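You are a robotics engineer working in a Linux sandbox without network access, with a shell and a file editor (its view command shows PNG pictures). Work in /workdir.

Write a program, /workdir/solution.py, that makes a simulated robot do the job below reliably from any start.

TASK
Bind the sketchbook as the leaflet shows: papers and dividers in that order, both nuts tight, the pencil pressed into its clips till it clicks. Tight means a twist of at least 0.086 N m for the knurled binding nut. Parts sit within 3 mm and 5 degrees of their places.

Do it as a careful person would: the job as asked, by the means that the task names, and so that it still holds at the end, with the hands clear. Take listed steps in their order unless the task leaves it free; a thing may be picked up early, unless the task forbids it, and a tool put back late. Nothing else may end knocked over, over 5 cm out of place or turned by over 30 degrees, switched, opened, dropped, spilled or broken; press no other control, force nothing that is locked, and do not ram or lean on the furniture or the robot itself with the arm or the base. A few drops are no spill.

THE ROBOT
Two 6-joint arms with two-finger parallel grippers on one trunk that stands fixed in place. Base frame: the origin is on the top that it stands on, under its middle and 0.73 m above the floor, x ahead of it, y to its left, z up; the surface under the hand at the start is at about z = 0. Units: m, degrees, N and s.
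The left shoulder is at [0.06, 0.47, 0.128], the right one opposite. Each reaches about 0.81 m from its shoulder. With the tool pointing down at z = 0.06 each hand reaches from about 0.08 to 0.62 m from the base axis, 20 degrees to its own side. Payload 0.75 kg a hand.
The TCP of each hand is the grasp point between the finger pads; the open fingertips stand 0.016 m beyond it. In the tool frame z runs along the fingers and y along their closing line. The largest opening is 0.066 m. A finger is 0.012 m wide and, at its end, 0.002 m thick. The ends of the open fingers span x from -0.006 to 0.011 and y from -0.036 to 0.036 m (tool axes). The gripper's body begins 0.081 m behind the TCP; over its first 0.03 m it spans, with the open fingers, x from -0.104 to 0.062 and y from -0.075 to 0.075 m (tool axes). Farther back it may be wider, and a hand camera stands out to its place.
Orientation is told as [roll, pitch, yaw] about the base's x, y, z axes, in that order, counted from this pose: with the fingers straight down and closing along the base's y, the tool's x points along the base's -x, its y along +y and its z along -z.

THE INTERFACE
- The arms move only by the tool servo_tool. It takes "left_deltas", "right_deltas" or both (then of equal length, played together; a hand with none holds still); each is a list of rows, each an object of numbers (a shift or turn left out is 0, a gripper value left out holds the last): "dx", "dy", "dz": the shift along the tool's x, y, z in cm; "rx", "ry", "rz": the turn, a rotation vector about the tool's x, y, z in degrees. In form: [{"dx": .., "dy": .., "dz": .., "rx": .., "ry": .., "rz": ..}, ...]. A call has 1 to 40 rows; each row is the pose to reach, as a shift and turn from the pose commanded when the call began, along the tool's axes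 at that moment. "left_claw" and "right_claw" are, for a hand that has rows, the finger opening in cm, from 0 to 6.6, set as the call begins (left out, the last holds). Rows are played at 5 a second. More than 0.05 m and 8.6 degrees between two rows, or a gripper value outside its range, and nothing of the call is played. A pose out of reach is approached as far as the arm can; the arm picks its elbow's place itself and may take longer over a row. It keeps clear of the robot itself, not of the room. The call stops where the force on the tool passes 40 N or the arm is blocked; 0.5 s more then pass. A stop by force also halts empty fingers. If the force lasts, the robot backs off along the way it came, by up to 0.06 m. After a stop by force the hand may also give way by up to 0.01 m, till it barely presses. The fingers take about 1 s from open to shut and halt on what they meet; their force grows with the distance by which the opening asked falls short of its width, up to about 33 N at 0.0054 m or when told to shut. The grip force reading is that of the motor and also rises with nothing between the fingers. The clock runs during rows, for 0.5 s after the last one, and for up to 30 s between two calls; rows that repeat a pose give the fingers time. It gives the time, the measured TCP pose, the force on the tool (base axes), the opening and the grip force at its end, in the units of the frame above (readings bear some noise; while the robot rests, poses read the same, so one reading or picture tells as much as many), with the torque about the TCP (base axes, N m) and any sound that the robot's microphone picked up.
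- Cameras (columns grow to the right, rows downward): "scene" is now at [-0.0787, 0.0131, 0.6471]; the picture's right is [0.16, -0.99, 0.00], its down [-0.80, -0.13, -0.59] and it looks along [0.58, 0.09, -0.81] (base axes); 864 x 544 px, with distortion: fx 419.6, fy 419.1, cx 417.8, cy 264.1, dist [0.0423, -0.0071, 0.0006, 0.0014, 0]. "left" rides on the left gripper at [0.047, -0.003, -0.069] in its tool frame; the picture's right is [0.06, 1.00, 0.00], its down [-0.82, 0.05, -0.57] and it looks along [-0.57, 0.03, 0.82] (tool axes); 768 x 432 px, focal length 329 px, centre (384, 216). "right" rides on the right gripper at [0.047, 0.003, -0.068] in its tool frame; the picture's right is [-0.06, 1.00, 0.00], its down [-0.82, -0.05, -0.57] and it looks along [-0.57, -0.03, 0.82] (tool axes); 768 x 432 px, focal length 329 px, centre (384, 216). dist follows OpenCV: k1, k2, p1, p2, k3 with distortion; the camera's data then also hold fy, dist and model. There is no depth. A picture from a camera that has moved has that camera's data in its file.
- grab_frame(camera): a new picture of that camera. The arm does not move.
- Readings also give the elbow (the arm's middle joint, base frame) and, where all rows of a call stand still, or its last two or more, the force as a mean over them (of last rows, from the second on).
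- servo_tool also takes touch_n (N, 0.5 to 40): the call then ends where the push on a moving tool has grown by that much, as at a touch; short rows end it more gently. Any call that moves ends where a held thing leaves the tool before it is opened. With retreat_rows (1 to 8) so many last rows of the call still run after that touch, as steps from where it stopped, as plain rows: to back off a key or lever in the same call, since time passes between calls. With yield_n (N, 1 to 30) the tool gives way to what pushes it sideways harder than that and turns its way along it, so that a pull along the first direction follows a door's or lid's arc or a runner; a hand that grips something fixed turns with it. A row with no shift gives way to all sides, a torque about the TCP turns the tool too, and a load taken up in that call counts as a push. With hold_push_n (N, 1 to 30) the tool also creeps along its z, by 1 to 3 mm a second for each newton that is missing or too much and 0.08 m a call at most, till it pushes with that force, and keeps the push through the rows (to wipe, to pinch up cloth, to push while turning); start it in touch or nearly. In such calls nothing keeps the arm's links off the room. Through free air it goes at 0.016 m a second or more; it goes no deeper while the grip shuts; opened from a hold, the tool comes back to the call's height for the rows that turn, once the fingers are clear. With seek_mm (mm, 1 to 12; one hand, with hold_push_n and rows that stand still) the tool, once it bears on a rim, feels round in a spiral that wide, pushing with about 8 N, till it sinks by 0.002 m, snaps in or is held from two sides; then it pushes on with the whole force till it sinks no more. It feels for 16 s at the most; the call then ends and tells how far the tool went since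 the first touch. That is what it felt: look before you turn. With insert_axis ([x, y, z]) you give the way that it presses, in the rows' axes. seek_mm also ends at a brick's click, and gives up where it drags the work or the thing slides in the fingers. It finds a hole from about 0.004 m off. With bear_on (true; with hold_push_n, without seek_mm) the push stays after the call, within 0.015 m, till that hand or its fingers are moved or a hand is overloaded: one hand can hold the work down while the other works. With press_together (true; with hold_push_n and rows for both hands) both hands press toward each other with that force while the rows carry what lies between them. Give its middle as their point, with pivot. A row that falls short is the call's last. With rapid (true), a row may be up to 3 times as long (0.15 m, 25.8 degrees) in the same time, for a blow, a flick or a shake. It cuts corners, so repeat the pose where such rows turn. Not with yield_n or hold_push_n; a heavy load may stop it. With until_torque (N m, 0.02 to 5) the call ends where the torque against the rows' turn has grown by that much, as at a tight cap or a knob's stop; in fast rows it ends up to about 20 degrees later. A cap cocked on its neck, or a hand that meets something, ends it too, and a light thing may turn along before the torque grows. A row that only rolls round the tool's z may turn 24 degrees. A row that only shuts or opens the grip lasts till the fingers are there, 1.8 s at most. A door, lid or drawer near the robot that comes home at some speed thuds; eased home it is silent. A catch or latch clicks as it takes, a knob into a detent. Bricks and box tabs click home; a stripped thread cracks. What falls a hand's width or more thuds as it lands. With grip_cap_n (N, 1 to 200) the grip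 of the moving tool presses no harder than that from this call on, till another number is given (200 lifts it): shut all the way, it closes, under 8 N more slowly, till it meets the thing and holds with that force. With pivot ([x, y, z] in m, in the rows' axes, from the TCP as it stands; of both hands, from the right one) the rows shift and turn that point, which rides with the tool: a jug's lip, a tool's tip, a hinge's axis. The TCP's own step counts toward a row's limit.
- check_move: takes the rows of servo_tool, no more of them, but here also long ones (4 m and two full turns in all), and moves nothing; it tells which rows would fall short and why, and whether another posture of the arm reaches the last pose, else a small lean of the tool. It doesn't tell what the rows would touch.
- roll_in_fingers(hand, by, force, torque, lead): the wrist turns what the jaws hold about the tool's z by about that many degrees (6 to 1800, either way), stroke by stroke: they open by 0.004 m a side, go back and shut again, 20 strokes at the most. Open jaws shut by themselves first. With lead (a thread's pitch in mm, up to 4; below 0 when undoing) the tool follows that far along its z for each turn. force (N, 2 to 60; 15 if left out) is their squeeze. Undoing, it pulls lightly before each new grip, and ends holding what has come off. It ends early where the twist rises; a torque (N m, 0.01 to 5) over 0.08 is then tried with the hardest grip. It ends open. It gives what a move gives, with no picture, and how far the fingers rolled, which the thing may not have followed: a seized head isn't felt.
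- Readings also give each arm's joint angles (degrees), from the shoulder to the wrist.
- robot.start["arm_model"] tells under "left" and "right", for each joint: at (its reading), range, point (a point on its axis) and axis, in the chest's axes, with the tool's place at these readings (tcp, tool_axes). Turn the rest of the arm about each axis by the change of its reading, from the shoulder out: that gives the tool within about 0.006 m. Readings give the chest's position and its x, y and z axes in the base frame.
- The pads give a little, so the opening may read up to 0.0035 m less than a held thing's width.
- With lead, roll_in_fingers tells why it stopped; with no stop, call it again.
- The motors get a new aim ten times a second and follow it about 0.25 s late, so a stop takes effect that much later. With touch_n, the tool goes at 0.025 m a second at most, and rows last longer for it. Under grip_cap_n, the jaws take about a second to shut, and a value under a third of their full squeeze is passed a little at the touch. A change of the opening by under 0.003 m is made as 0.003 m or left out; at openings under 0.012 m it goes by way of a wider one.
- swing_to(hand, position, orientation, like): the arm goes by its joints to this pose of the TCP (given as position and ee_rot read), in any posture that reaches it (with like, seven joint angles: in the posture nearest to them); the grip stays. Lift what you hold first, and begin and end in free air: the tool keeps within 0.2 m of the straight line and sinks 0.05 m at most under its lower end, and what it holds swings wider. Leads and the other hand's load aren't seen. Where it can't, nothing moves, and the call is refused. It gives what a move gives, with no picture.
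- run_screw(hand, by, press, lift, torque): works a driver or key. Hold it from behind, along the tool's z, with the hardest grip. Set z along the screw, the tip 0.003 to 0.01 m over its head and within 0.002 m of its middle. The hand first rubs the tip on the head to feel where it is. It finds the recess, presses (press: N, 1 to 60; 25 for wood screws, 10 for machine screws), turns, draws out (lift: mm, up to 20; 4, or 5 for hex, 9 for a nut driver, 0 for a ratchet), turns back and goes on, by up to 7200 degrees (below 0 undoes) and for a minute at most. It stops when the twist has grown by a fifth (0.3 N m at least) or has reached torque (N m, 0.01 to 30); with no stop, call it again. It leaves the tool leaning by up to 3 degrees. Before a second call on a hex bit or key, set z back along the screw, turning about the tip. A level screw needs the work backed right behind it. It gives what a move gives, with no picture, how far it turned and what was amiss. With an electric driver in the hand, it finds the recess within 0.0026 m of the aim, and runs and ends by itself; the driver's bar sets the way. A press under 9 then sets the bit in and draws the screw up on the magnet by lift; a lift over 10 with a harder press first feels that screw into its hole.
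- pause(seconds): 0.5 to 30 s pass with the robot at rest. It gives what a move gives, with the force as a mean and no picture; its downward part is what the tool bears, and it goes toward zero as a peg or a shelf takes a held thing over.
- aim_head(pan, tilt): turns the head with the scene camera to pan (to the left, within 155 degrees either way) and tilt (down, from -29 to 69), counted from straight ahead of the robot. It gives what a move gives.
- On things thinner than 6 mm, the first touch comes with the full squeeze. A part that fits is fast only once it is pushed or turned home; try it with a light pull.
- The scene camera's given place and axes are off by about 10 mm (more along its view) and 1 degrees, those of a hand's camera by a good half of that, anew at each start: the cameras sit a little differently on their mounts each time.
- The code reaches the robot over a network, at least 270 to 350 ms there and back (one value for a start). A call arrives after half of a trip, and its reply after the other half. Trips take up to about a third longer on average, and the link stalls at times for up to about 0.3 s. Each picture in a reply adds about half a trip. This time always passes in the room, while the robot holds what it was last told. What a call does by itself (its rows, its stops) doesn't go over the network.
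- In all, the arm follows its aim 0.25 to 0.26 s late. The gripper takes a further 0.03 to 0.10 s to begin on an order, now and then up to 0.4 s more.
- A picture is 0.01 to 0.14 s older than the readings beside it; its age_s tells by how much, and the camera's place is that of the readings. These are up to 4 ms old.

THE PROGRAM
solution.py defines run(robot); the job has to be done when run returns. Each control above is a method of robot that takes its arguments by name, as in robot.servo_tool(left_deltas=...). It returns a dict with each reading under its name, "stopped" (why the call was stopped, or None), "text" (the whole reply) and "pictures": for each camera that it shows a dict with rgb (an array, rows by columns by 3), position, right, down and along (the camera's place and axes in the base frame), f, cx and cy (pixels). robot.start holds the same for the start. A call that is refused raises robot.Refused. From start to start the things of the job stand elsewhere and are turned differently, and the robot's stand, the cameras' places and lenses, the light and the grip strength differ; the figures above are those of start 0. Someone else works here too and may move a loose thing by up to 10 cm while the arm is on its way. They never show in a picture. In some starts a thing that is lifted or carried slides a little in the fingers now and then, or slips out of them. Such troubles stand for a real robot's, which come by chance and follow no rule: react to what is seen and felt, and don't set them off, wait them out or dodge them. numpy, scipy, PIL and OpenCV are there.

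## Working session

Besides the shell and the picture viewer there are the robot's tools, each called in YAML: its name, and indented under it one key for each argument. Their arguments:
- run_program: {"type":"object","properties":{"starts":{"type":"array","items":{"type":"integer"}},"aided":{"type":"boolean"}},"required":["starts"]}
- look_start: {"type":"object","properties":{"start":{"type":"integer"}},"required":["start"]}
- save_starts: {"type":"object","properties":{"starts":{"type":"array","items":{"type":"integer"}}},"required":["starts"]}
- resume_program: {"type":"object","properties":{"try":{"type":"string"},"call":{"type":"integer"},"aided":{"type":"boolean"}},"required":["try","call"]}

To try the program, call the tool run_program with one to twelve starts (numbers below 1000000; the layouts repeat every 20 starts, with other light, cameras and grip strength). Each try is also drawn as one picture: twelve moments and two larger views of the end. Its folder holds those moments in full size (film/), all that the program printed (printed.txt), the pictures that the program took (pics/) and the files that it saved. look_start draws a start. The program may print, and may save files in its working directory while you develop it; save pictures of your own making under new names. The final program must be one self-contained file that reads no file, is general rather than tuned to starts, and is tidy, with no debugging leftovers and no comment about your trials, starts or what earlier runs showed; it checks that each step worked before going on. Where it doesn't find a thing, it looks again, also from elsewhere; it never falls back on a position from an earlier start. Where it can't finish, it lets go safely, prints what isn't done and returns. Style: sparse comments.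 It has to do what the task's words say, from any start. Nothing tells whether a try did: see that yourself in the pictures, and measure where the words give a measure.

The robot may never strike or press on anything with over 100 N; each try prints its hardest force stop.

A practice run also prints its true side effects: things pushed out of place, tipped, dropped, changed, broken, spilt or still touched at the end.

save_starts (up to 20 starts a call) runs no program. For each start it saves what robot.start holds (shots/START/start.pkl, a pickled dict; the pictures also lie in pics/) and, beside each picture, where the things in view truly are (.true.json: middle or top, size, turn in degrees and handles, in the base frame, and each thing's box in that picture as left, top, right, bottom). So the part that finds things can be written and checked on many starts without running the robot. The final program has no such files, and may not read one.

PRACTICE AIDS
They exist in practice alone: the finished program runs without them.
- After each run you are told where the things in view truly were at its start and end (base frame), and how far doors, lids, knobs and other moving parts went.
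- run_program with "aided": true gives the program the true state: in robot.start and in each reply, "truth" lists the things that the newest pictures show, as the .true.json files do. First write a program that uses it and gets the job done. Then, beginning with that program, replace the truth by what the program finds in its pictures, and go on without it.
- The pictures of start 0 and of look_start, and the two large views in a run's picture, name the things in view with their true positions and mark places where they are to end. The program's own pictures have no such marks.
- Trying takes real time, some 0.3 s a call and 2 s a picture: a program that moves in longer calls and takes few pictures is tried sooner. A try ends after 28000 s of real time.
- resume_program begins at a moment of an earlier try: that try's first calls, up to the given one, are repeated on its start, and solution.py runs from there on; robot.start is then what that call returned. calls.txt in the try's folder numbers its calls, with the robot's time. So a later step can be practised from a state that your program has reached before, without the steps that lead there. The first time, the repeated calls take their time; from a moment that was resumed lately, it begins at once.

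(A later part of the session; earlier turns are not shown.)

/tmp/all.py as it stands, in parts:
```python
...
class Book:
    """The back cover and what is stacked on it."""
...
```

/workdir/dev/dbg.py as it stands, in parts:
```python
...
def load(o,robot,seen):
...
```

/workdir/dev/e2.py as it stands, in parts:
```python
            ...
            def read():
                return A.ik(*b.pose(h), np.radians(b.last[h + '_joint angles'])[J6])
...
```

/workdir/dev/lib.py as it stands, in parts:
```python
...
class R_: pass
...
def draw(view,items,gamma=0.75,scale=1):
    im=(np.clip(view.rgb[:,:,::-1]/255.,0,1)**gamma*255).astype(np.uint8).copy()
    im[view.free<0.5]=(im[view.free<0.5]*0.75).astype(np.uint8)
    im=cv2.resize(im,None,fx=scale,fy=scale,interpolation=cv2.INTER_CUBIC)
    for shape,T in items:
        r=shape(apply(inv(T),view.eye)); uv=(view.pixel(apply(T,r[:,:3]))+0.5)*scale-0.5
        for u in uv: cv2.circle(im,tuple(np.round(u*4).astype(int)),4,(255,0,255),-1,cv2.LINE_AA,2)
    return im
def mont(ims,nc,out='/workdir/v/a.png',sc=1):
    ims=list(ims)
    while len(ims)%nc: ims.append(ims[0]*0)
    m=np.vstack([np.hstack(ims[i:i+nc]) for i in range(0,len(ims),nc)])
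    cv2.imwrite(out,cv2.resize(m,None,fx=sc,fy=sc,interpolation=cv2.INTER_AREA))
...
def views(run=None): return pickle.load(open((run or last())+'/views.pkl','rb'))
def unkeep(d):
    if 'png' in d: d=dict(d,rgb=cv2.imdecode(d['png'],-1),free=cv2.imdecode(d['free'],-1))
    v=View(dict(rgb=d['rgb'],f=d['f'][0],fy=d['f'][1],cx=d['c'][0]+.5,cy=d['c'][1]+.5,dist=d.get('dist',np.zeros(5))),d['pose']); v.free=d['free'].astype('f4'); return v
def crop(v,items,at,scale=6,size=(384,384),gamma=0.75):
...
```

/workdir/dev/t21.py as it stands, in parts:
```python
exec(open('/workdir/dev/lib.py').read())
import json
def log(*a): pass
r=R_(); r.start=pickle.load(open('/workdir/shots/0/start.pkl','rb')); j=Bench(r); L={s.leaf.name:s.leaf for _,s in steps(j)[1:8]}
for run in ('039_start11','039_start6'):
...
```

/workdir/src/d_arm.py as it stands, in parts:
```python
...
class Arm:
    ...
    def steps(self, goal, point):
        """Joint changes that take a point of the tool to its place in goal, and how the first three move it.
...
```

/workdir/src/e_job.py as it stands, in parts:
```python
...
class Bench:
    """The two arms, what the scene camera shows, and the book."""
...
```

run_program:
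  starts: [12,13,15,16,17,27,28,30,31,34,38,39]

```text
start 12: the program ran to its end; ended at 1302 s after 575 calls; force stops 1, the hardest at 40 N; side effects: none; picture: runs/040_start12/film.png
truly, at the start (base frame, m): back cover middle [0.342, -0.022, 0.025], turned 148.0 degrees; white paper block middle [0.351, 0.28, 0.03], turned -87.0 degrees; red divider card middle [0.318, -0.321, 0.027], turned -72.0 degrees; brown paper block middle [0.438, 0.285, 0.03], turned -87.0 degrees; yellow divider card middle [0.235, -0.347, 0.027], turned -72.0 degrees; black paper block middle [0.265, 0.276, 0.03], turned -87.0 degrees; front cover middle [0.401, -0.296, 0.033], turned -72.0 degrees; walnut spine strip middle [0.281, -0.203, 0.028], turned 18.0 degrees; knurled binding nut middle [0.183, 0.137, 0.007], turned 34.0 degrees; knurled binding nut middle [0.314, 0.153, 0.025], turned -87.0 degrees; orange pocket pencil middle [0.419, 0.159, 0.029], turned 3.0 degrees; cover parts board middle [0.315, -0.292, 0.016], turned -72.0 degrees; paper parts board middle [0.359, 0.251, 0.016], turned -87.0 degrees; leaflet middle [0.619, -0.01, 0.133], turned -90.0 degrees
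truly, at the end (base frame, m): back cover middle [0.226, 0.017, 0.025], turned -95.0 degrees; white paper block middle [0.226, 0.018, 0.008], turned -95.0 degrees; red divider card middle [0.226, 0.014, 0.013], turned -95.0 degrees; brown paper block middle [0.226, 0.018, 0.018], turned -95.0 degrees; yellow divider card middle [0.226, 0.014, 0.023], turned -95.0 degrees; black paper block middle [0.226, 0.018, 0.028], turned -95.0 degrees; front cover middle [0.226, 0.018, 0.038], turned -95.0 degrees; walnut spine strip middle [0.245, 0.016, 0.038], turned 85.0 degrees; knurled binding nut middle [0.25, 0.071, 0.046], turned -48.0 degrees; knurled binding nut middle [0.241, -0.039, 0.046], turned 147.0 degrees; orange pocket pencil middle [0.418, 0.157, 0.029], turned 3.0 degrees; cover parts board middle [0.315, -0.292, 0.016], turned -72.0 degrees; paper parts board middle [0.36, 0.249, 0.016], turned -87.0 degrees
clipping the pencil in: the pencil is not in the fingers
clipping the pencil in: the pencil is not where it was
clipping the pencil in: the pencil is not where it was
clipping the pencil in: the left arm was stopped: stopped in row 2 (left hand): the force on the tool passed its limit at 40 N (the readings are from after the stop); the commanded pose is now the measured one
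clipping the pencil in: the pencil is not where it was
not done: clipping the pencil in

start 13: the program ran to its end; ended at 1319 s after 625 calls; force stops 0; side effects: none; picture: runs/040_start13/film.png
truly, at the start (base frame, m): back cover middle [0.29, 0.049, 0.025], turned -97.0 degrees; white paper block middle [0.305, 0.31, 0.03], turned -95.0 degrees; red divider card middle [0.29, -0.224, 0.027], turned -99.0 degrees; brown paper block middle [0.391, 0.302, 0.03], turned -95.0 degrees; yellow divider card middle [0.204, -0.21, 0.027], turned -99.0 degrees; black paper block middle [0.218, 0.317, 0.03], turned -95.0 degrees; front cover middle [0.376, -0.239, 0.033], turned -99.0 degrees; walnut spine strip middle [0.311, -0.102, 0.028], turned -9.0 degrees; knurled binding nut middle [0.168, 0.205, 0.025], turned 107.0 degrees; knurled binding nut middle [0.25, 0.189, 0.025], turned -95.0 degrees; orange pocket pencil middle [0.355, 0.18, 0.029], turned -5.0 degrees; cover parts board middle [0.301, -0.196, 0.016], turned -99.0 degrees; leaflet middle [0.569, 0.04, 0.133], turned -90.0 degrees; paper parts board middle [0.308, 0.28, 0.016], turned -95.0 degrees
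truly, at the end (base frame, m): back cover middle [0.212, 0.065, 0.025], turned -84.0 degrees; white paper block middle [0.213, 0.065, 0.008], turned -84.0 degrees; red divider card middle [0.213, 0.061, 0.013], turned -84.0 degrees; brown paper block middle [0.212, 0.065, 0.018], turned -84.0 degrees; yellow divider card middle [0.212, 0.061, 0.023], turned -84.0 degrees; black paper block middle [0.212, 0.065, 0.028], turned -84.0 degrees; front cover middle [0.213, 0.065, 0.038], turned -84.0 degrees; walnut spine strip middle [0.231, 0.067, 0.038], turned 96.0 degrees; knurled binding nut middle [0.237, 0.012, 0.046], turned -49.0 degrees; knurled binding nut middle [0.226, 0.122, 0.046], turned -160.0 degrees; orange pocket pencil middle [0.198, 0.064, 0.042], turned -84.0 degrees; paper parts board middle [0.308, 0.28, 0.016], turned -95.0 degrees; cover parts board middle [0.301, -0.196, 0.016], turned -99.0 degrees
stacking the brown block: the left arm was stopped: stopped in row 12 (left hand): the held thing left the tool; the commanded pose is now the measured one
running the right nut down: the nut is not between the fingers
the sketchbook is bound

start 15: the program ran to its end; ended at 1023 s after 513 calls; force stops 0; side effects: none; picture: runs/040_start15/film.png
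truly, at the start (base frame, m): back cover middle [0.311, 0.02, 0.025], turned -65.0 degrees; white paper block middle [0.332, 0.297, 0.03], turned -95.0 degrees; red divider card middle [0.327, -0.242, 0.027], turned -93.0 degrees; brown paper block middle [0.419, 0.29, 0.03], turned -95.0 degrees; yellow divider card middle [0.24, -0.237, 0.027], turned -93.0 degrees; black paper block middle [0.245, 0.304, 0.03], turned -95.0 degrees; front cover middle [0.414, -0.247, 0.033], turned -93.0 degrees; walnut spine strip middle [0.335, -0.118, 0.028], turned -3.0 degrees; knurled binding nut middle [0.223, 0.181, 0.025], turned -95.0 degrees; knurled binding nut middle [0.402, 0.106, 0.007], turned -139.0 degrees; orange pocket pencil middle [0.383, 0.168, 0.029], turned -5.0 degrees; cover parts board middle [0.335, -0.213, 0.016], turned -93.0 degrees; paper parts board middle [0.336, 0.267, 0.016], turned -95.0 degrees; leaflet middle [0.605, 0.059, 0.133], turned -87.0 degrees
truly, at the end (base frame, m): back cover middle [0.211, 0.046, 0.025], turned -90.0 degrees; white paper block middle [0.211, 0.046, 0.008], turned -90.0 degrees; red divider card middle [0.211, 0.042, 0.013], turned -90.0 degrees; brown paper block middle [0.211, 0.047, 0.018], turned -90.0 degrees; yellow divider card middle [0.211, 0.042, 0.023], turned -90.0 degrees; black paper block middle [0.211, 0.047, 0.028], turned -90.0 degrees; front cover middle [0.211, 0.047, 0.039], turned -90.0 degrees; walnut spine strip middle [0.231, 0.047, 0.038], turned 90.0 degrees; knurled binding nut middle [0.231, 0.101, 0.047], turned -4.0 degrees; knurled binding nut middle [0.231, -0.009, 0.047], turned -44.0 degrees; orange pocket pencil middle [0.382, 0.168, 0.029], turned -5.0 degrees; paper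 parts board middle [0.335, 0.267, 0.016], turned -95.0 degrees; cover parts board middle [0.335, -0.213, 0.016], turned -93.0 degrees
running the right nut down: the nut is not between the fingers
running the right nut down: the nut is not between the fingers
running the right nut down: the nut is not between the fingers
running the right nut down: the nut is not between the fingers
running the right nut down: the nut is not between the fingers
not done: running the right nut down, tightening the left nut, tightening the right nut, clipping the pencil in

start 16: the program ran to its end; ended at 1367 s after 612 calls; force stops 0; side effects: none; picture: runs/040_start16/film.png
truly, at the start (base frame, m): back cover middle [0.317, -0.005, 0.025], turned -49.0 degrees; white paper block middle [0.31, 0.292, 0.03], turned -68.0 degrees; red divider card middle [0.34, -0.268, 0.027], turned -83.0 degrees; brown paper block middle [0.391, 0.325, 0.03], turned -68.0 degrees; yellow divider card middle [0.253, -0.279, 0.027], turned -83.0 degrees; black paper block middle [0.23, 0.259, 0.03], turned -68.0 degrees; front cover middle [0.426, -0.259, 0.033], turned -83.0 degrees; walnut spine strip middle [0.326, -0.145, 0.028], turned 7.0 degrees; knurled binding nut middle [0.224, 0.132, 0.007], turned 80.0 degrees; knurled binding nut middle [0.317, 0.16, 0.025], turned -68.0 degrees; orange pocket pencil middle [0.414, 0.2, 0.029], turned 22.0 degrees; cover parts board middle [0.342, -0.239, 0.016], turned -83.0 degrees; paper parts board middle [0.327, 0.266, 0.016], turned -68.0 degrees; leaflet middle [0.619, -0.01, 0.133], turned -90.0 degrees
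truly, at the end (base frame, m): back cover middle [0.219, 0.004, 0.025], turned -95.0 degrees; white paper block middle [0.219, 0.004, 0.008], turned -95.0 degrees; red divider card middle [0.219, 0.0, 0.013], turned -95.0 degrees; brown paper block middle [0.22, 0.004, 0.018], turned -95.0 degrees; yellow divider card middle [0.219, 0.0, 0.023], turned -95.0 degrees; black paper block middle [0.22, 0.004, 0.028], turned -95.0 degrees; front cover middle [0.22, 0.004, 0.038], turned -95.0 degrees; walnut spine strip middle [0.239, 0.003, 0.038], turned 85.0 degrees; knurled binding nut middle [0.243, 0.058, 0.046], turned -84.0 degrees; knurled binding nut middle [0.234, -0.052, 0.046], turned 83.0 degrees; orange pocket pencil middle [0.414, 0.2, 0.029], turned 22.0 degrees; paper parts board middle [0.327, 0.266, 0.016], turned -68.0 degrees; cover parts board middle [0.342, -0.239, 0.016], turned -83.0 degrees
stacking the brown block: the brown block does not lie flat on the stack
clipping the pencil in: the pencil is not where it was
clipping the pencil in: the pencil is not where it was
clipping the pencil in: the pencil is not where it was
clipping the pencil in: the pencil is not where it was
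clipping the pencil in: the pencil is not where it was
not done: clipping the pencil in

start 17: the program ran to its end; ended at 972 s after 478 calls; force stops 0; side effects: none; picture: runs/040_start17/film.png
truly, at the start (base frame, m): back cover middle [0.337, 0.077, 0.025], turned -14.0 degrees; white paper block middle [0.351, 0.359, 0.03], turned -93.0 degrees; red divider card middle [0.299, -0.205, 0.027], turned -87.0 degrees; brown paper block middle [0.437, 0.353, 0.03], turned -93.0 degrees; yellow divider card middle [0.212, -0.21, 0.027], turned -87.0 degrees; black paper block middle [0.264, 0.364, 0.03], turned -93.0 degrees; front cover middle [0.386, -0.201, 0.033], turned -87.0 degrees; walnut spine strip middle [0.294, -0.081, 0.028], turned 3.0 degrees; knurled binding nut middle [0.154, 0.232, 0.007], turned 129.0 degrees; knurled binding nut middle [0.299, 0.236, 0.025], turned -93.0 degrees; orange pocket pencil middle [0.404, 0.23, 0.029], turned -3.0 degrees; cover parts board middle [0.304, -0.176, 0.016], turned -87.0 degrees; paper parts board middle [0.355, 0.328, 0.016], turned -93.0 degrees; leaflet middle [0.619, 0.09, 0.133], turned -90.0 degrees
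truly, at the end (base frame, m): back cover middle [0.18, 0.031, 0.025], turned -106.0 degrees; white paper block middle [0.179, 0.032, 0.008], turned -106.0 degrees; red divider card middle [0.179, 0.027, 0.013], turned -105.0 degrees; brown paper block middle [0.18, 0.032, 0.018], turned -105.0 degrees; yellow divider card middle [0.179, 0.027, 0.023], turned -105.0 degrees; black paper block middle [0.18, 0.032, 0.028], turned -105.0 degrees; front cover middle [0.18, 0.031, 0.039], turned -105.0 degrees; walnut spine strip middle [0.198, 0.026, 0.038], turned 74.0 degrees; knurled binding nut middle [0.213, 0.079, 0.046], turned -147.0 degrees; knurled binding nut middle [0.184, -0.027, 0.047], turned -35.0 degrees; orange pocket pencil middle [0.404, 0.23, 0.029], turned -3.0 degrees; paper parts board middle [0.355, 0.328, 0.016], turned -93.0 degrees; cover parts board middle [0.304, -0.176, 0.016], turned -87.0 degrees
running the right nut down: the nut is not between the fingers
tightening the left nut: the right arm cannot reach [ 0.16 -0.04  0.11]
tightening the left nut: the right arm cannot reach [ 0.16 -0.04  0.11]
tightening the left nut: the right arm cannot reach [ 0.16 -0.04  0.11]
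tightening the left nut: the right arm cannot reach [ 0.16 -0.04  0.11]
tightening the left nut: the right arm cannot reach [ 0.16 -0.04  0.11]
not done: tightening the left nut, tightening the right nut, clipping the pencil in

start 27: the program ran to its end; ended at 1121 s after 493 calls; force stops 0; side effects: none; picture: runs/040_start27/film.png
truly, at the start (base frame, m): back cover middle [0.311, -0.056, 0.025], turned -109.0 degrees; white paper block middle [0.344, 0.205, 0.03], turned -90.0 degrees; red divider card middle [0.339, -0.322, 0.027], turned -90.0 degrees; brown paper block middle [0.431, 0.205, 0.03], turned -90.0 degrees; yellow divider card middle [0.252, -0.321, 0.027], turned -90.0 degrees; black paper block middle [0.257, 0.205, 0.03], turned -90.0 degrees; front cover middle [0.426, -0.324, 0.033], turned -90.0 degrees; walnut spine strip middle [0.341, -0.198, 0.028], turned 0.0 degrees; knurled binding nut middle [0.194, 0.082, 0.007], turned -29.0 degrees; orange pocket pencil middle [0.405, 0.08, 0.029], turned 0.0 degrees; cover parts board middle [0.346, -0.293, 0.016], turned -90.0 degrees; paper parts board middle [0.35, 0.175, 0.016], turned -90.0 degrees
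truly, at the end (base frame, m): back cover middle [0.169, -0.05, 0.025], turned -90.0 degrees; white paper block middle [0.17, -0.05, 0.008], turned -90.0 degrees; red divider card middle [0.169, -0.055, 0.013], turned -90.0 degrees; brown paper block middle [0.169, -0.051, 0.018], turned -90.0 degrees; yellow divider card middle [0.169, -0.055, 0.023], turned -90.0 degrees; black paper block middle [0.169, -0.05, 0.028], turned -90.0 degrees; front cover middle [0.169, -0.05, 0.039], turned -90.0 degrees; walnut spine strip middle [0.188, -0.05, 0.038], turned 90.0 degrees; knurled binding nut middle [0.189, 0.005, 0.051], turned -105.0 degrees; knurled binding nut middle [0.496, 0.115, 0.007], turned 135.0 degrees; orange pocket pencil middle [0.404, 0.08, 0.029], turned 0.0 degrees; cover parts board middle [0.346, -0.293, 0.016], turned -90.0 degrees; paper parts board middle [0.349, 0.175, 0.016], turned -90.0 degrees
fitting the right nut: the fingers missed the nut
fitting the right nut: the nut is not where it was
fitting the right nut: the left arm cannot reach [ 0.2  -0.1   0.09]
fitting the right nut: the fingers missed the nut
fitting the right nut: the left arm cannot reach [ 0.2  -0.1   0.09]
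not done: fitting the right nut, running the left nut down, running the right nut down, tightening the left nut, tightening the right nut, clipping the pencil in

start 28: the program ran to its end; ended at 1001 s after 487 calls; force stops 0; side effects: none; picture: runs/040_start28/film.png
truly, at the start (base frame, m): back cover middle [0.369, -0.055, 0.025], turned -5.0 degrees; white paper block middle [0.332, 0.205, 0.03], turned -89.0 degrees; red divider card middle [0.327, -0.335, 0.027], turned -68.0 degrees; brown paper block middle [0.419, 0.206, 0.03], turned -89.0 degrees; yellow divider card middle [0.247, -0.368, 0.027], turned -68.0 degrees; black paper block middle [0.245, 0.204, 0.03], turned -89.0 degrees; front cover middle [0.408, -0.303, 0.033], turned -68.0 degrees; walnut spine strip middle [0.282, -0.22, 0.028], turned 22.0 degrees; knurled binding nut middle [0.234, 0.079, 0.025], turned -89.0 degrees; knurled binding nut middle [0.293, 0.023, 0.007], turned -77.0 degrees; orange pocket pencil middle [0.394, 0.081, 0.029], turned 1.0 degrees; cover parts board middle [0.322, -0.306, 0.016], turned -68.0 degrees; paper parts board middle [0.338, 0.175, 0.016], turned -89.0 degrees; leaflet middle [0.617, -0.021, 0.133], turned -90.0 degrees
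truly, at the end (base frame, m): back cover middle [0.183, 0.031, 0.025], turned -75.0 degrees; white paper block middle [0.183, 0.031, 0.008], turned -75.0 degrees; red divider card middle [0.184, 0.027, 0.013], turned -75.0 degrees; brown paper block middle [0.183, 0.031, 0.018], turned -75.0 degrees; yellow divider card middle [0.185, 0.027, 0.023], turned -75.0 degrees; black paper block middle [0.183, 0.031, 0.028], turned -75.0 degrees; front cover middle [0.183, 0.031, 0.038], turned -75.0 degrees; walnut spine strip middle [0.203, 0.036, 0.038], turned 105.0 degrees; knurled binding nut middle [0.188, 0.089, 0.046], turned 10.0 degrees; knurled binding nut middle [0.216, -0.017, 0.046], turned -138.0 degrees; orange pocket pencil middle [0.398, 0.083, 0.029], turned 2.0 degrees; cover parts board middle [0.322, -0.306, 0.016], turned -68.0 degrees; paper parts board middle [0.342, 0.177, 0.016], turned -88.0 degrees
fitting the right nut: the nut does not sit on its post
running the right nut down: the nut is not between the fingers
running the right nut down: the nut is not between the fingers
running the right nut down: the nut is not between the fingers
running the right nut down: the nut is not between the fingers
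running the right nut down: the nut is not between the fingers
not done: running the right nut down, tightening the left nut, tightening the right nut, clipping the pencil in

start 30: the program ran to its end; ended at 1249 s after 591 calls; force stops 0; side effects: none; picture: runs/040_start30/film.png
truly, at the start (base frame, m): back cover middle [0.283, 0.085, 0.025], turned -55.0 degrees; white paper block middle [0.301, 0.351, 0.03], turned -93.0 degrees; red divider card middle [0.277, -0.212, 0.027], turned -63.0 degrees; brown paper block middle [0.388, 0.346, 0.03], turned -93.0 degrees; yellow divider card middle [0.2, -0.251, 0.027], turned -63.0 degrees; black paper block middle [0.214, 0.356, 0.03], turned -93.0 degrees; front cover middle [0.356, -0.173, 0.033], turned -63.0 degrees; walnut spine strip middle [0.222, -0.1, 0.028], turned 27.0 degrees; knurled binding nut middle [0.102, 0.231, 0.007], turned -128.0 degrees; knurled binding nut middle [0.247, 0.197, 0.01], turned 87.0 degrees; orange pocket pencil middle [0.355, 0.223, 0.029], turned -3.0 degrees; cover parts board middle [0.27, -0.183, 0.016], turned -63.0 degrees; leaflet middle [0.568, 0.092, 0.133], turned -90.0 degrees; paper parts board middle [0.305, 0.321, 0.016], turned -93.0 degrees
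truly, at the end (base frame, m): back cover middle [0.18, 0.031, 0.025], turned -96.0 degrees; white paper block middle [0.18, 0.031, 0.008], turned -96.0 degrees; red divider card middle [0.179, 0.026, 0.013], turned -96.0 degrees; brown paper block middle [0.179, 0.031, 0.018], turned -96.0 degrees; yellow divider card middle [0.179, 0.026, 0.023], turned -96.0 degrees; black paper block middle [0.18, 0.031, 0.028], turned -97.0 degrees; front cover middle [0.18, 0.031, 0.038], turned -96.0 degrees; walnut spine strip middle [0.199, 0.028, 0.038], turned 83.0 degrees; knurled binding nut middle [0.205, 0.083, 0.046], turned -179.0 degrees; knurled binding nut middle [0.193, -0.026, 0.046], turned 153.0 degrees; orange pocket pencil middle [0.165, 0.032, 0.042], turned -97.0 degrees; paper parts board middle [0.305, 0.321, 0.016], turned -93.0 degrees; cover parts board middle [0.27, -0.183, 0.016], turned -63.0 degrees
stacking the white block: the white block does not lie flat on the stack
the sketchbook is bound

start 31: the program ran to its end; ended at 1174 s after 527 calls; force stops 0; side effects: none; picture: runs/040_start31/film.png
truly, at the start (base frame, m): back cover middle [0.326, -0.009, 0.025], turned 23.0 degrees; white paper block middle [0.31, 0.322, 0.03], turned -88.0 degrees; red divider card middle [0.243, -0.262, 0.027], turned -104.0 degrees; brown paper block middle [0.397, 0.325, 0.03], turned -88.0 degrees; yellow divider card middle [0.158, -0.242, 0.027], turned -104.0 degrees; black paper block middle [0.223, 0.32, 0.03], turned -88.0 degrees; front cover middle [0.327, -0.284, 0.033], turned -104.0 degrees; walnut spine strip middle [0.273, -0.142, 0.028], turned -14.0 degrees; knurled binding nut middle [0.106, 0.176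, 0.007], turned 179.0 degrees; knurled binding nut middle [0.257, 0.182, 0.025], turned -116.0 degrees; orange pocket pencil middle [0.375, 0.199, 0.029], turned 2.0 degrees; leaflet middle [0.569, 0.04, 0.133], turned -90.0 degrees; cover parts board middle [0.255, -0.236, 0.016], turned -104.0 degrees; paper parts board middle [0.317, 0.292, 0.016], turned -88.0 degrees
truly, at the end (base frame, m): back cover middle [0.213, 0.027, 0.025], turned -99.0 degrees; white paper block middle [0.213, 0.028, 0.008], turned -99.0 degrees; red divider card middle [0.212, 0.023, 0.013], turned -99.0 degrees; brown paper block middle [0.213, 0.027, 0.018], turned -99.0 degrees; yellow divider card middle [0.212, 0.024, 0.023], turned -98.0 degrees; black paper block middle [0.212, 0.028, 0.028], turned -98.0 degrees; front cover middle [0.213, 0.027, 0.038], turned -98.0 degrees; walnut spine strip middle [0.232, 0.024, 0.038], turned 82.0 degrees; knurled binding nut middle [0.24, 0.079, 0.046], turned 63.0 degrees; knurled binding nut middle [0.224, -0.03, 0.046], turned 122.0 degrees; orange pocket pencil middle [0.198, 0.029, 0.042], turned -98.0 degrees; paper parts board middle [0.317, 0.292, 0.016], turned -88.0 degrees; cover parts board middle [0.255, -0.236, 0.016], turned -104.0 degrees
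fitting the right nut: the nut is not where it was
the sketchbook is bound

start 34: the program ran to its end; ended at 1585 s after 710 calls; force stops 0; side effects: none; picture: runs/040_start34/film.png
truly, at the start (base frame, m): back cover middle [0.325, 0.061, 0.025], turned 177.0 degrees; white paper block middle [0.351, 0.387, 0.03], turned -90.0 degrees; red divider card middle [0.317, -0.2, 0.027], turned -85.0 degrees; brown paper block middle [0.438, 0.387, 0.03], turned -90.0 degrees; yellow divider card middle [0.23, -0.207, 0.027], turned -85.0 degrees; black paper block middle [0.264, 0.387, 0.03], turned -90.0 degrees; front cover middle [0.404, -0.194, 0.033], turned -85.0 degrees; walnut spine strip middle [0.308, -0.076, 0.028], turned 5.0 degrees; knurled binding nut middle [0.192, 0.228, 0.007], turned -164.0 degrees; knurled binding nut middle [0.509, 0.332, 0.007], turned 78.0 degrees; orange pocket pencil middle [0.412, 0.262, 0.029], turned 0.0 degrees; cover parts board middle [0.321, -0.171, 0.016], turned -85.0 degrees; paper parts board middle [0.357, 0.357, 0.016], turned -90.0 degrees; leaflet middle [0.615, 0.069, 0.133], turned -90.0 degrees
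truly, at the end (base frame, m): back cover middle [0.193, 0.056, 0.025], turned -89.0 degrees; white paper block middle [0.192, 0.056, 0.008], turned -89.0 degrees; red divider card middle [0.192, 0.052, 0.013], turned -89.0 degrees; brown paper block middle [0.193, 0.056, 0.018], turned -89.0 degrees; yellow divider card middle [0.193, 0.052, 0.023], turned -89.0 degrees; black paper block middle [0.193, 0.056, 0.028], turned -89.0 degrees; front cover middle [0.193, 0.056, 0.038], turned -89.0 degrees; walnut spine strip middle [0.212, 0.057, 0.038], turned 91.0 degrees; knurled binding nut middle [0.211, 0.111, 0.046], turned 14.0 degrees; knurled binding nut middle [0.213, 0.001, 0.047], turned -98.0 degrees; orange pocket pencil middle [0.412, 0.262, 0.029], turned 0.0 degrees; paper parts board middle [0.357, 0.357, 0.016], turned -90.0 degrees; cover parts board middle [0.321, -0.171, 0.016], turned -85.0 degrees
stacking the brown block: the left arm was stopped: stopped in row 7 (left hand): the held thing left the tool; the commanded pose is now the measured one
tightening the left nut: the left arm was stopped: stopped in row 13 (left hand): the held thing left the tool; the commanded pose is now the measured one
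tightening the right nut: the fingers lost the nut
tightening the right nut: the nut is not between the fingers
tightening the right nut: the nut is not between the fingers
tightening the right nut: the nut is not between the fingers
tightening the right nut: the fingers lost the nut
not done: tightening the right nut, clipping the pencil in

start 38: the program ran to its end; ended at 514 s after 258 calls; force stops 1, the hardest at 40 N; side effects: none; picture: runs/040_start38/film.png
truly, at the start (base frame, m): back cover middle [0.286, 0.023, 0.025], turned 136.0 degrees; white paper block middle [0.312, 0.353, 0.03], turned -93.0 degrees; red divider card middle [0.266, -0.265, 0.027], turned -86.0 degrees; brown paper block middle [0.398, 0.349, 0.03], turned -93.0 degrees; yellow divider card middle [0.179, -0.27, 0.027], turned -86.0 degrees; black paper block middle [0.225, 0.357, 0.03], turned -93.0 degrees; front cover middle [0.353, -0.26, 0.033], turned -86.0 degrees; walnut spine strip middle [0.259, -0.141, 0.028], turned 4.0 degrees; knurled binding nut middle [0.146, 0.186, 0.007], turned 160.0 degrees; knurled binding nut middle [0.469, 0.366, 0.007], turned -67.0 degrees; orange pocket pencil middle [0.366, 0.225, 0.029], turned -3.0 degrees; cover parts board middle [0.27, -0.235, 0.016], turned -86.0 degrees; leaflet middle [0.569, 0.04, 0.133], turned -90.0 degrees; paper parts board middle [0.316, 0.323, 0.016], turned -93.0 degrees
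truly, at the end (base frame, m): back cover middle [0.22, 0.019, 0.025], turned -90.0 degrees; white paper block middle [0.22, 0.019, 0.008], turned -90.0 degrees; red divider card middle [0.221, 0.015, 0.013], turned -90.0 degrees; brown paper block middle [0.22, 0.019, 0.018], turned -90.0 degrees; yellow divider card middle [0.22, 0.014, 0.023], turned -90.0 degrees; black paper block middle [0.221, 0.019, 0.034], turned -90.0 degrees; front cover middle [0.353, -0.26, 0.033], turned -86.0 degrees; walnut spine strip middle [0.259, -0.141, 0.028], turned 4.0 degrees; knurled binding nut middle [0.146, 0.186, 0.007], turned 160.0 degrees; knurled binding nut middle [0.469, 0.366, 0.007], turned -67.0 degrees; orange pocket pencil middle [0.366, 0.225, 0.029], turned -3.0 degrees; paper parts board middle [0.316, 0.323, 0.016], turned -93.0 degrees; cover parts board middle [0.27, -0.235, 0.016], turned -86.0 degrees
stacking the black block: the black block does not lie flat on the stack
stacking the black block: the black block is not where it was
stacking the black block: the black block is not where it was
stacking the black block: the black block is not where it was
stacking the black block: the black block is not where it was
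not done: stacking the black block, stacking the front cover, stacking the spine strip, fitting the left nut, fitting the right nut, running the left nut down, running the right nut down, tightening the left nut, tightening the right nut, clipping the pencil in

start 39: the program ran to its end; ended at 1348 s after 537 calls; force stops 0; side effects: none; picture: runs/040_start39/film.png
truly, at the start (base frame, m): back cover middle [0.259, -0.005, 0.025], turned -45.0 degrees; white paper block middle [0.303, 0.284, 0.03], turned -87.0 degrees; red divider card middle [0.284, -0.288, 0.027], turned -86.0 degrees; brown paper block middle [0.39, 0.289, 0.03], turned -87.0 degrees; yellow divider card middle [0.197, -0.294, 0.027], turned -86.0 degrees; black paper block middle [0.216, 0.279, 0.03], turned -87.0 degrees; front cover middle [0.371, -0.283, 0.033], turned -86.0 degrees; walnut spine strip middle [0.276, -0.164, 0.028], turned 4.0 degrees; knurled binding nut middle [0.105, 0.128, 0.007], turned -121.0 degrees; knurled binding nut middle [0.44, 0.133, 0.009], turned -151.0 degrees; orange pocket pencil middle [0.371, 0.163, 0.029], turned 3.0 degrees; cover parts board middle [0.288, -0.259, 0.016], turned -86.0 degrees; leaflet middle [0.569, -0.01, 0.133], turned -90.0 degrees; paper parts board middle [0.311, 0.254, 0.016], turned -87.0 degrees
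truly, at the end (base frame, m): back cover middle [0.249, -0.022, 0.025], turned -91.0 degrees; white paper block middle [0.248, -0.022, 0.008], turned -91.0 degrees; red divider card middle [0.249, -0.026, 0.013], turned -91.0 degrees; brown paper block middle [0.249, -0.022, 0.018], turned -91.0 degrees; yellow divider card middle [0.249, -0.026, 0.023], turned -91.0 degrees; black paper block middle [0.249, -0.022, 0.028], turned -91.0 degrees; front cover middle [0.249, -0.022, 0.039], turned -91.0 degrees; walnut spine strip middle [0.268, -0.022, 0.038], turned 89.0 degrees; knurled binding nut middle [0.269, 0.033, 0.051], turned -138.0 degrees; knurled binding nut middle [0.118, 0.209, 0.007], turned -22.0 degrees; orange pocket pencil middle [0.369, 0.17, 0.029], turned 4.0 degrees; cover parts board middle [0.288, -0.259, 0.016], turned -86.0 degrees; paper parts board middle [0.307, 0.26, 0.016], turned -86.0 degrees
fitting the left nut: the nut does not sit on its post
fitting the left nut: the fingers missed the nut
fitting the left nut: the nut is not where it was
fitting the left nut: the fingers missed the nut
fitting the left nut: the posts are not where they were
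not done: fitting the left nut, fitting the right nut, running the left nut down, running the right nut down, tightening the left nut, tightening the right nut, clipping the pencil in
```

```bash
cd /workdir; for r in runs/040*; do echo $r $(tail -1 $r/log.txt | cut -d' ' -f5,10); done; du -sh runs/040* | head -3
echo; for s in 15 28 17 13; do echo "=== $s"; awk '/MARK running the left nut down/{f=1} f' runs/040_start$s/log.txt | cut -c1-130 | head -42; done
```

```text
runs/040_start12 10:30:10 11:07:01
runs/040_start13 10:29:46 11:18:40
runs/040_start15 10:29:58 10:52:05
runs/040_start16 10:29:45 11:15:26
runs/040_start17 10:29:46 10:51:38
runs/040_start27 10:29:58 10:54:39
runs/040_start28 10:30:13 10:51:24
runs/040_start30 10:30:11 11:08:27
runs/040_start31 10:29:46 11:08:17
runs/040_start34 10:29:56 11:24:49
runs/040_start38 10:29:58 10:37:46
runs/040_start39 10:30:13 11:03:33
82M	runs/040_start12
73M	runs/040_start13
71M	runs/040_start15

=== 15
 814 19.9m #91 MARK running the left nut down call 414
 825 20.0m #92 book 0.77 0.75 [-1.26 6.57 1.51 -1.44 0.27 0.02] [0.21 -0.01 0.06 -0.84 -0.77 0.70]
 833 20.1m #92   nut on 0.58 0.63 [209.3 -20.6 52.2]
 844 20.2m #93   nut on 0.49 0.50 [210.1 -16.7 52.9]
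 844 20.2m #94 PRINT running the right nut down: the nut is not between the fingers
 866 20.5m #95 book 0.77 0.70 [0.68 -2.20 2.60 -0.53 -0.46 -0.06] [0.21 -0.01 0.06 -0.84 -0.77 0.70]
 872 20.5m #95   nut on 0.56 0.62 [209.0 -21.4 52.9]
 884 20.7m #96   nut on 0.46 0.47 [210.5 -16.7 52.9]
 884 20.7m #97 PRINT running the right nut down: the nut is not between the fingers
 906 20.9m #98 book 0.76 0.69 [-0.27 0.37 2.44 -0.72 -0.26 0.03] [0.21 -0.01 0.06 -0.84 -0.77 0.70]
 912 21.0m #98   nut on 0.61 0.67 [209.1 -20.8 52.1]
 921 21.1m #99   nut on 0.47 0.47 [209.7 -17.8 52.2]
 921 21.1m #100 PRINT running the right nut down: the nut is not between the fingers
 943 21.3m #101 book 0.76 0.75 [-0.13 1.46 1.60 -1.52 0.29 -0.03] [0.21 -0.01 0.06 -0.84 -0.77 0.70]
 949 21.4m #101   nut on 0.57 0.57 [209.2 -20.4 52.2]
 960 21.5m #102   nut on 0.45 0.43 [210.0 -17.2 52.1]
 960 21.5m #103 PRINT running the right nut down: the nut is not between the fingers
 982 21.7m #104 book 0.76 0.72 [-0.01 -1.16 2.35 -0.68 -0.30 0.07] [0.21 -0.01 0.06 -0.84 -0.77 0.70]
 988 21.8m #104   nut on 0.56 0.57 [209.1 -21.0 52.2]
 997 21.9m #105   nut on 0.49 0.40 [211.5 -15.8 51.3]
 997 21.9m #106 PRINT running the right nut down: the nut is not between the fingers
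1023 22.1m #106 PRINT not done: running the right nut down, tightening the left nut, tightening the right nut, clipping the pencil
wall Tue Dec 29 10:29:58 2026 Tue Dec 29 10:52:05 2026
=== 28
 795 19.1m #87 MARK running the left nut down call 392
 806 19.2m #88 book 0.56 0.49 [11.5 3.13 4.17 -1.75 -0.40 16.2] [0.10 -0.08 0.37 -0.98 0.41 0.17]
 816 19.3m #88   nut on 0.54 0.63 [217.1 -24.4 52.9]
 825 19.4m #89   nut on 0.46 0.38 [219.5 -19.7 53.2]
 825 19.4m #90 PRINT running the right nut down: the nut is not between the fingers
 847 19.6m #91 book 0.76 0.57 [0.42 2.32 1.74 -1.53 -0.22 0.96] [0.10 -0.08 0.37 -0.98 0.41 0.17]
 853 19.7m #91   nut on 0.59 0.53 [218.2 -24.9 53.6]
 863 19.8m #92   nut on 0.46 0.43 [221.0 -18.5 52.0]
 863 19.8m #93 PRINT running the right nut down: the nut is not between the fingers
 885 20.0m #94 book 0.78 0.58 [0.50 0.09 1.48 -1.28 -0.30 -0.09] [0.10 -0.08 0.37 -0.98 0.41 0.17]
 891 20.1m #94   nut on 0.58 0.62 [218.2 -25.9 51.4]
 900 20.1m #95   nut on 0.43 0.40 [219.0 -20.3 52.5]
 900 20.1m #96 PRINT running the right nut down: the nut is not between the fingers
 922 20.3m #97 book 0.77 0.61 [-0.34 -0.45 1.84 -1.68 0.07 0.12] [0.10 -0.08 0.37 -0.98 0.41 0.17]
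 928 20.4m #97   nut on 0.56 0.58 [218.0 -24.5 53.0]
 937 20.5m #98   nut on 0.50 0.35 [219.5 -19.4 53.8]
 937 20.5m #99 PRINT running the right nut down: the nut is not between the fingers
 959 20.8m #100 book 0.78 0.60 [0.02 0.25 1.63 -1.54 -0.15 -0.12] [0.10 -0.08 0.37 -0.98 0.41 0.17]
 965 20.8m #100   nut on 0.53 0.55 [218.0 -25.7 51.6]
 974 20.9m #101   nut on 0.49 0.48 [220.1 -17.1 51.9]
 974 20.9m #102 PRINT running the right nut down: the nut is not between the fingers
1001 21.2m #102 PRINT not done: running the right nut down, tightening the left nut, tightening the right nut, clipping the pencil
wall Tue Dec 29 10:30:13 2026 Tue Dec 29 10:51:24 2026
=== 17
 752 17.2m #85 MARK running the left nut down call 376
 763 17.3m #86 book 0.72 0.78 [-3.91 1.67 0.23 -0.06 -0.95 -1.69] [0.23 -0.31 -0.05 1.89 1.40 3.66]
 772 17.4m #86   nut on 0.67 0.97 [211.2 7.15 52.6]
 781 17.6m #87   nut on 0.67 0.97 [211.1 5.89 52.3]
 781 17.6m #88     off [0.40 -1.06 1.39]
 787 17.9m #88     spun 0.13 19.50 [210.9 3.19 60.6] []
 792 18.3m #88   nut on 0.13 0.28 [210.4 2.64 53.2]
 792 18.3m #89 PRINT running the right nut down: the nut is not between the fingers
 814 18.5m #90 book 0.63 0.68 [-17.3 -24.9 -1.95 0.77 -0.20 -11.9] [0.23 -0.31 -0.05 1.89 1.40 3.66]
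 820 18.6m #90   nut on 0.66 0.92 [182.7 -21.9 52.4]
 832 18.7m #91   nut on 0.63 0.98 [182.3 -22.8 51.2]
 832 18.7m #92     off [-0.37 -0.96 -0.68]
 837 19.0m #92     spun 0.14 19.50 [182.7 -21.5 62.2] []
 842 19.1m #92   nut on 0.70 0.93 [182.2 -22.8 50.5]
 842 19.1m #93     off [-0.35 -0.78 3.59]
 848 19.5m #93     spun 0.16 19.50 [182.2 -23.2 61.4] []
 853 19.6m #93   nut on 0.67 0.97 [181.7 -23.3 49.9]
 853 19.6m #94     off [-0.35 -0.04 1.74]
 860 19.9m #94     spun 0.19 19.80 [182.0 -22.8 62.6] []
 864 20.0m #94   nut on 0.60 0.98 [181.1 -24.2 49.0]
 864 20.0m #95     off [-1.35 -0.72 -0.20]
 869 20.4m #95     spun 0.07 19.50 [182.5 -23.6 60.8] []
 874 20.5m #95   nut on 0.64 0.95 [181.6 -25.2 48.3]
 874 20.5m #96     off [-0.74 -1.28 1.57]
 880 20.9m #96     spun 0.17 19.50 [181.5 -26.0 59.7] []
 886 21.0m #96 MARK running the right nut down call 431
 889 21.0m #97 book 0.69 0.77 [0.07 -2.92 -1.73 0.56 -0.05 -1.34] [0.23 -0.31 -0.05 1.89 1.40 3.66]
 889 21.0m #97 PRINT tightening the left nut: the right arm cannot reach [ 0.16 -0.04  0.11]
 905 21.2m #98 book 0.70 0.74 [0.03 0.03 -2.07 0.59 0.15 0.01] [0.23 -0.31 -0.05 1.89 1.40 3.66]
 905 21.2m #98 PRINT tightening the left nut: the right arm cannot reach [ 0.16 -0.04  0.11]
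 920 21.4m #99 book 0.70 0.74 [-0.21 0.30 -2.10 0.58 0.20 0.05] [0.23 -0.31 -0.05 1.89 1.40 3.66]
 920 21.4m #99 PRINT tightening the left nut: the right arm cannot reach [ 0.16 -0.04  0.11]
 936 21.5m #100 book 0.70 0.78 [0.14 -0.21 -1.75 0.49 -0.09 0.00] [0.23 -0.31 -0.05 1.89 1.40 3.66]
 936 21.5m #100 PRINT tightening the left nut: the right arm cannot reach [ 0.16 -0.04  0.11]
 951 21.7m #101 book 0.71 0.79 [-0.02 0.06 -1.73 0.53 -0.14 0.01] [0.23 -0.31 -0.05 1.89 1.40 3.66]
 951 21.7m #101 PRINT tightening the left nut: the right arm cannot reach [ 0.16 -0.04  0.11]
 972 21.9m #101 PRINT not done: tightening the left nut, tightening the right nut, clipping the pencil in
wall Tue Dec 29 10:29:46 2026 Tue Dec 29 10:51:38 2026
=== 13
 854 23.0m #95 MARK running the left nut down call 433
 865 23.2m #96 book 0.73 0.81 [-3.08 5.28 -0.85 0.68 -0.14 0.20] [-0.21 0.02 -0.36 -3.08 -2.55 -4.05]
 874 23.3m #96   nut on 0.73 0.92 [220.0 11.7 52.4]
 884 23.4m #97   nut on 0.76 0.98 [220.4 11.0 52.5]
 884 23.4m #98     off [1.03 -1.84 0.08]
 891 23.9m #98     spun 0.16 19.60 [222.8 9.39 60.6] []
 895 24.2m #98   nut on 0.19 0.28 [228.3 16.7 51.4]
 895 24.2m #99 PRINT running the right nut down: the nut is not between the fingers
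 917 24.5m #100 book 0.65 0.83 [5.54 -38.6 -2.23 0.17 -0.46 1.05] [-0.21 0.02 -0.36 -3.08 -2.55 -4.05]
 924 24.6m #100   nut on 0.71 0.97 [224.9 -27.8 51.6]
 935 24.7m #101   nut on 0.77 1.00 [225.2 -28.9 51.7]
 935 24.7m #102     off [1.35 -0.18 0.23]
 940 25.2m #102     spun 0.12 19.60 [223.5 -28.7 60.5] []
 944 25.3m #102   nut on 0.75 0.98 [223.3 -28.4 50.9]
 944 25.3m #103     off [0.12 0.12 1.51]
 950 25.7m #103     spun 0.13 19.60 [223.5 -28.6 59.3] []
 954 25.8m #103   nut on 0.76 1.00 [223.4 -28.6 50.1]
 954 25.8m #104     off [0.04 0.47 3.55]
 961 26.3m #104     spun 0.16 19.60 [222.4 -27.5 61.4] []
 965 26.4m #104   nut on 0.74 0.98 [221.8 -28.1 49.2]
 965 26.4m #105     off [-0.21 -0.56 2.06]
 972 26.9m #105     spun 0.11 19.90 [221.9 -28.7 61.4] []
 976 27.0m #105   nut on 0.75 0.98 [221.5 -28.1 48.8]
 976 27.0m #106     off [-0.04 0.12 1.33]
 982 27.4m #106     spun 0.03 19.60 [221.5 -29.2 58.6] []
 987 27.5m #106 MARK running the right nut down call 488
 991 27.5m #107 book 0.68 0.64 [-4.65 -0.94 -1.15 0.84 0.56 -1.44] [-0.21 0.02 -0.36 -3.08 -2.55 -4.05]
1006 27.7m #107   holder [0.48 -0.24 -1.05 -0.01 -0.19 -0.19]
1015 27.8m #107   nut on 0.71 0.92 [226.5 81.6 48.8]
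1025 28.3m #108   nut on 0.60 0.93 [225.2 81.5 47.7]
1025 28.3m #109     off [-3.59 -0.17 0.16]
1031 29.8m #109     spun 0.17 19.60 [226.2 82.4 59.3] []
1034 30.6m #109   nut on 0.67 0.92 [224.1 83.3 47.8]
1034 30.6m #110     off [-2.46 2.81 -0.05]
1040 32.4m #110     spun 0.21 19.60 [226.8 84.7 59.4] []
1048 33.0m #110 MARK tightening the left nut call 514
1066 33.2m #111 book 0.70 0.73 [-0.75 -0.77 -1.83 -0.42 0.18 0.39] [0.08 0.38 -0.43 -0.36 0.76 -0.11]
1080 33.3m #111   holder [0.10 0.54 -0.59 0.07 -0.02 0.24]
1092 33.4m #111   nut on 0.76 0.92 [217.5 -25.1 47.9]
1102 33.9m #112   nut on 0.73 0.90 [218.4 -26.1 48.6]
1102 33.9m #113     off [2.14 0.00 -0.26]
1108 35.2m #113     spun 0.08 19.90 [223.5 -28.2 59.8] []
```

```bash
cd /workdir && cat > dev/show2.py <<'EOF'
exec(open('/workdir/dev/lib.py').read())
# usage: show2.py RUNPREFIX ncols scale start:idx ...
ims=[]; C={}
r=R_(); r.start=pickle.load(open('/workdir/shots/0/start.pkl','rb')); j=Bench(r); j.leaves=[s.leaf for _,s in steps(j)[1:8]]; L={l.name:l for l in j.leaves}
for a in sys.argv[4:]:
    s,ks=a.split(':')
    if s not in C: C={s:views('/workdir/runs/%s_start%s'%(sys.argv[1],s))}
    for k in ks.split(','):
        zoom=k.endswith('z'); d=C[s][int(k.rstrip('z'))]; v=unkeep(d); items=[]
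        if 'leaf' in d: items=[(L[d['leaf']].shape,d['T'])]
        elif 'n' in d:
            b=Book(); b.leaves+=j.leaves[:d['n']-1]; b.nuts=d.get('nuts',{}); items=[(b.shape,d['T'])]
        elif 'shape' in d: items=[(eval(d['shape']),T) for T in np.reshape(d['T'],(-1,4,4))]
        im=crop(v,items,d['T'][:3,3],3,(768,432)) if zoom else cv2.resize(draw(v,items),(768,432))
        cv2.putText(im,s+':'+k+' '+d['tag'],(4,20),0,0.8,(0,255,255),2); ims.append(im)
mont(ims,int(sys.argv[2]),sc=float(sys.argv[3]))
EOF
python dev/show2.py 040 3 0.6 13:96,97,98 17:87,88 15:92z,93z 28:88z,89z; sed -n '1,123p' src/c_small.py
```

```text
# The nut's frame is in the middle of its knurled head, with z up and the collar below.
NUT_RADIUS, NUT_HALF, COLLAR_RADIUS, NUT_FOOT, BORE = np.array([10.3, 4.5, 6.7, 8.5, 2.88]) * MM
BOARD = 18 * MM
TIPPED = 51.5 * DEG
NUT_FACE = np.vstack([ring(EZ * NUT_HALF, 9.9 * MM, 36), ring(EZ * NUT_HALF, BORE, 24)])
NUT_EDGES = np.vstack([NUT_FACE, ring(-EZ * NUT_HALF, NUT_RADIUS, 24), ring(-EZ * NUT_FOOT, COLLAR_RADIUS, 24),
                       ring(-EZ * NUT_FOOT, BORE, 18)]
                      + [line(p[:3] - EZ * NUT_HALF, p[:3] + EZ * NUT_HALF, p[6:], 2.9 * MM) for p in ring(0, NUT_RADIUS, 16)])


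def nut_edges(eye):
    """The nut's rims and ribs that it doesn't hide itself."""
    rays = NUT_EDGES[:, None, :3] + unit(eye - NUT_EDGES[:, :3])[:, None] * np.array([0.7, 1.5, 3, 6, 10])[:, None] * MM
    radius, z = np.linalg.norm(rays[..., :2], axis=2), rays[..., 2]
    solid = (z < NUT_HALF) & (z > -NUT_FOOT) & (radius < np.where(z > -NUT_HALF, NUT_RADIUS, COLLAR_RADIUS))
    return NUT_EDGES[~solid.any(1)]


def fit_nut(view, guesses, room):
    return max((fit(view, lambda eye: NUT_FACE, T, room, (8, 4, 2.5, 2)) for T in guesses), key=lambda found: found.hits)


def nut_rests(step):
    """The ways a nut can rest, as turns and heights over its floor: upright, upside down, tipped, on its side."""
    yield np.eye(3), NUT_FOOT
    yield rot(EY * np.pi), NUT_HALF
    for tilt in (TIPPED, 90 * DEG):
        for azimuth in np.arange(0, 360, step) * DEG:
            yield rot(EZ * azimuth) @ rot(EY * tilt), NUT_RADIUS * np.sin(tilt) + NUT_HALF * np.cos(tilt)


def nut_scores(view, pose, shifts):
    """How well the picture's edges run as those of a nut at this pose, for each shift of it."""
    rows = nut_edges(apply(inv(pose), view.eye))
    at, uv = view.pixel(apply(pose, rows[:, :3])), view.pixel(pose[:3, 3])
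    along = view.pixel(apply(pose, rows[:, :3] + MM * rows[:, 3:6])) - at
    weight, angle = np.linalg.norm(along, axis=1), 2 * np.arctan2(along[:, 1], along[:, 0])
    places = view.pixel(pose[:3, 3] + shifts) - uv
    size, reach = (int(min(np.abs(d).max(), 150)) + 2 for d in (at - uv, places))
    x, y = np.clip(np.round(at - uv + size).astype(int), 0, 2 * size).T
    patch = sample(view.grain()[..., :2], uv + np.mgrid[-size - reach:size + reach + 1, -size - reach:size + reach + 1].T)
    axis = view.pixel(apply(pose, EZ * MM)) - uv
    lengthwise = np.cos(angle - 2 * np.arctan2(axis[1], axis[0])) > 0
    scores = []
    for part in (weight * lengthwise, weight * ~lengthwise):
        template = np.zeros((2 * size + 1, 2 * size + 1, 2), np.float32)
        np.add.at(template, (y, x), -np.c_[np.cos(angle), np.sin(angle)] * (part / max(part.sum(), 1))[:, None])
        scores.append(sample(cv2.matchTemplate(patch, template, cv2.TM_CCORR), places + reach))
    return 0.75 * np.min(scores, 0) + 0.25 * np.max(scores, 0)


def match_nut(views, near, half, step=15, floors=(0, BOARD)):
    """The best match for a nut that the first view shows near this point."""
    shifts = np.mgrid[-20:21, -20:21, 0:1].T[0] * half / 20
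    best = (-1.0, None)
    for floor in floors:
        for R, height in nut_rests(step):
            pose = frame(views[0].ground(views[0].pixel(near), floor + height), R)
            scores = [nut_scores(view, pose, shifts) for view in views]
            scores = np.mean(scores[:1] + [cv2.dilate(score, np.ones((5, 5))) for score in scores[1:]], 0)
            k = np.unravel_index(np.argmax(scores), scores.shape)
            if scores[k] > best[0]:
                best = (float(scores[k]), shifted(pose, shifts[k]))
    return best


def find_nuts(view, allowed, count=12):
    """Matches for nuts where edges of all directions come together, the best first."""
    scale = view.focal[0] / norm(view.ground(view.centre - [0, 120], BOARD) - view.eye)
    grain = cv2.GaussianBlur(view.grain(), (0, 0), 0.7 * NUT_RADIUS * scale)
    grey = cv2.GaussianBlur(step(0.22 - np.hypot(*view.tone[..., :2].transpose(2, 0, 1)), 0.04), (0, 0), 0.5 * NUT_RADIUS * scale)
    busy = (grain[..., 2] - 0.7 * np.linalg.norm(grain[..., :2], axis=2)) * grey * view.free
    peaks = np.argwhere((busy == cv2.dilate(busy, np.ones((11, 11)))) & (busy > 0.06))
    places = [view.ground(uv, BOARD) for uv in peaks[np.argsort(-busy[tuple(peaks.T)])][:, ::-1]]
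    return sorted((match_nut([view], p, 10 * MM, 24) for p in list(filter(allowed, places))[:count]), key=lambda m: -m[0])



def lowest(pose, pts):
    return apply(pose, pts)[:, 2].min()


def blocked(views, pts):
    """Which points no picture shows in front of the bare table or, if they lie higher than it, of a board."""
    seen, free = np.zeros(len(pts), bool), np.zeros(len(pts), bool)
    for view in views:
        shown, uv = view.shows(pts), view.pixel(pts)
        a, b, _ = sample(view.tone, uv).T
        seen |= shown
        free |= shown & np.where(pts[:, 2] > BOARD, a - b < 0.15, sample(view.likeness('table'), uv) > 0.3)
    return seen & ~free


# The pencil's frame is in its middle, with x toward the tip.
PENCIL_HALF, PENCIL_RADIUS, PENCIL_CONE = 60 * MM, 4 * MM, 15 * MM
PENCIL_BOX = box(2 * PENCIL_HALF, 2 * PENCIL_RADIUS, -PENCIL_RADIUS, PENCIL_RADIUS)
CLIPPED = np.array([0, -15, 42]) * MM


def pencil_outline(eye):
    blunt, neck = -EX * PENCIL_HALF, EX * (PENCIL_HALF - PENCIL_CONE)
    rows = [rod(blunt, neck, PENCIL_RADIUS, eye)]
    for end, out in ((blunt, -EX), (neck, EX)):
        side = unit(np.cross(EX, eye - end))
        bulge = -np.sign((eye - end) @ out) * unit(np.cross(side, EX)) * PENCIL_RADIUS * 0.9
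        rows.append(line(end + bulge - 2 * MM * side, end + bulge + 2 * MM * side, out, 0.6 * MM))
    return np.vstack(rows)


def fit_pencil(view, guess, room):
    rough = fit(view, pencil_outline, guess, room, (14, 9, 5), 'orange')
    return fit(view, pencil_outline, rough.pose, room, (3.5, 2.5), prior=guess)


def find_pencil(view, middle, half, yaws, res=MM):
    """Best match for the pencil's painted part; the tip is at the end that bare wood follows."""
    score, T = find_bar(view, 'orange', (2 * PENCIL_HALF - PENCIL_CONE, 2 * PENCIL_RADIUS), middle, half, yaws, res)
    beyond = EX * (PENCIL_HALF - PENCIL_CONE / 2 + np.arange(1, 11)[:, None] * MM)
    wood = [(np.linalg.norm(sample(view.tone, view.pixel(apply(way, beyond)))[:, :2] - [0.18, -0.33], axis=1) < 0.15).sum()
            for way in (T, turned(T))]
    return score, turned(T, wood[1] > wood[0]) @ frame(EX * PENCIL_CONE / 2)
```

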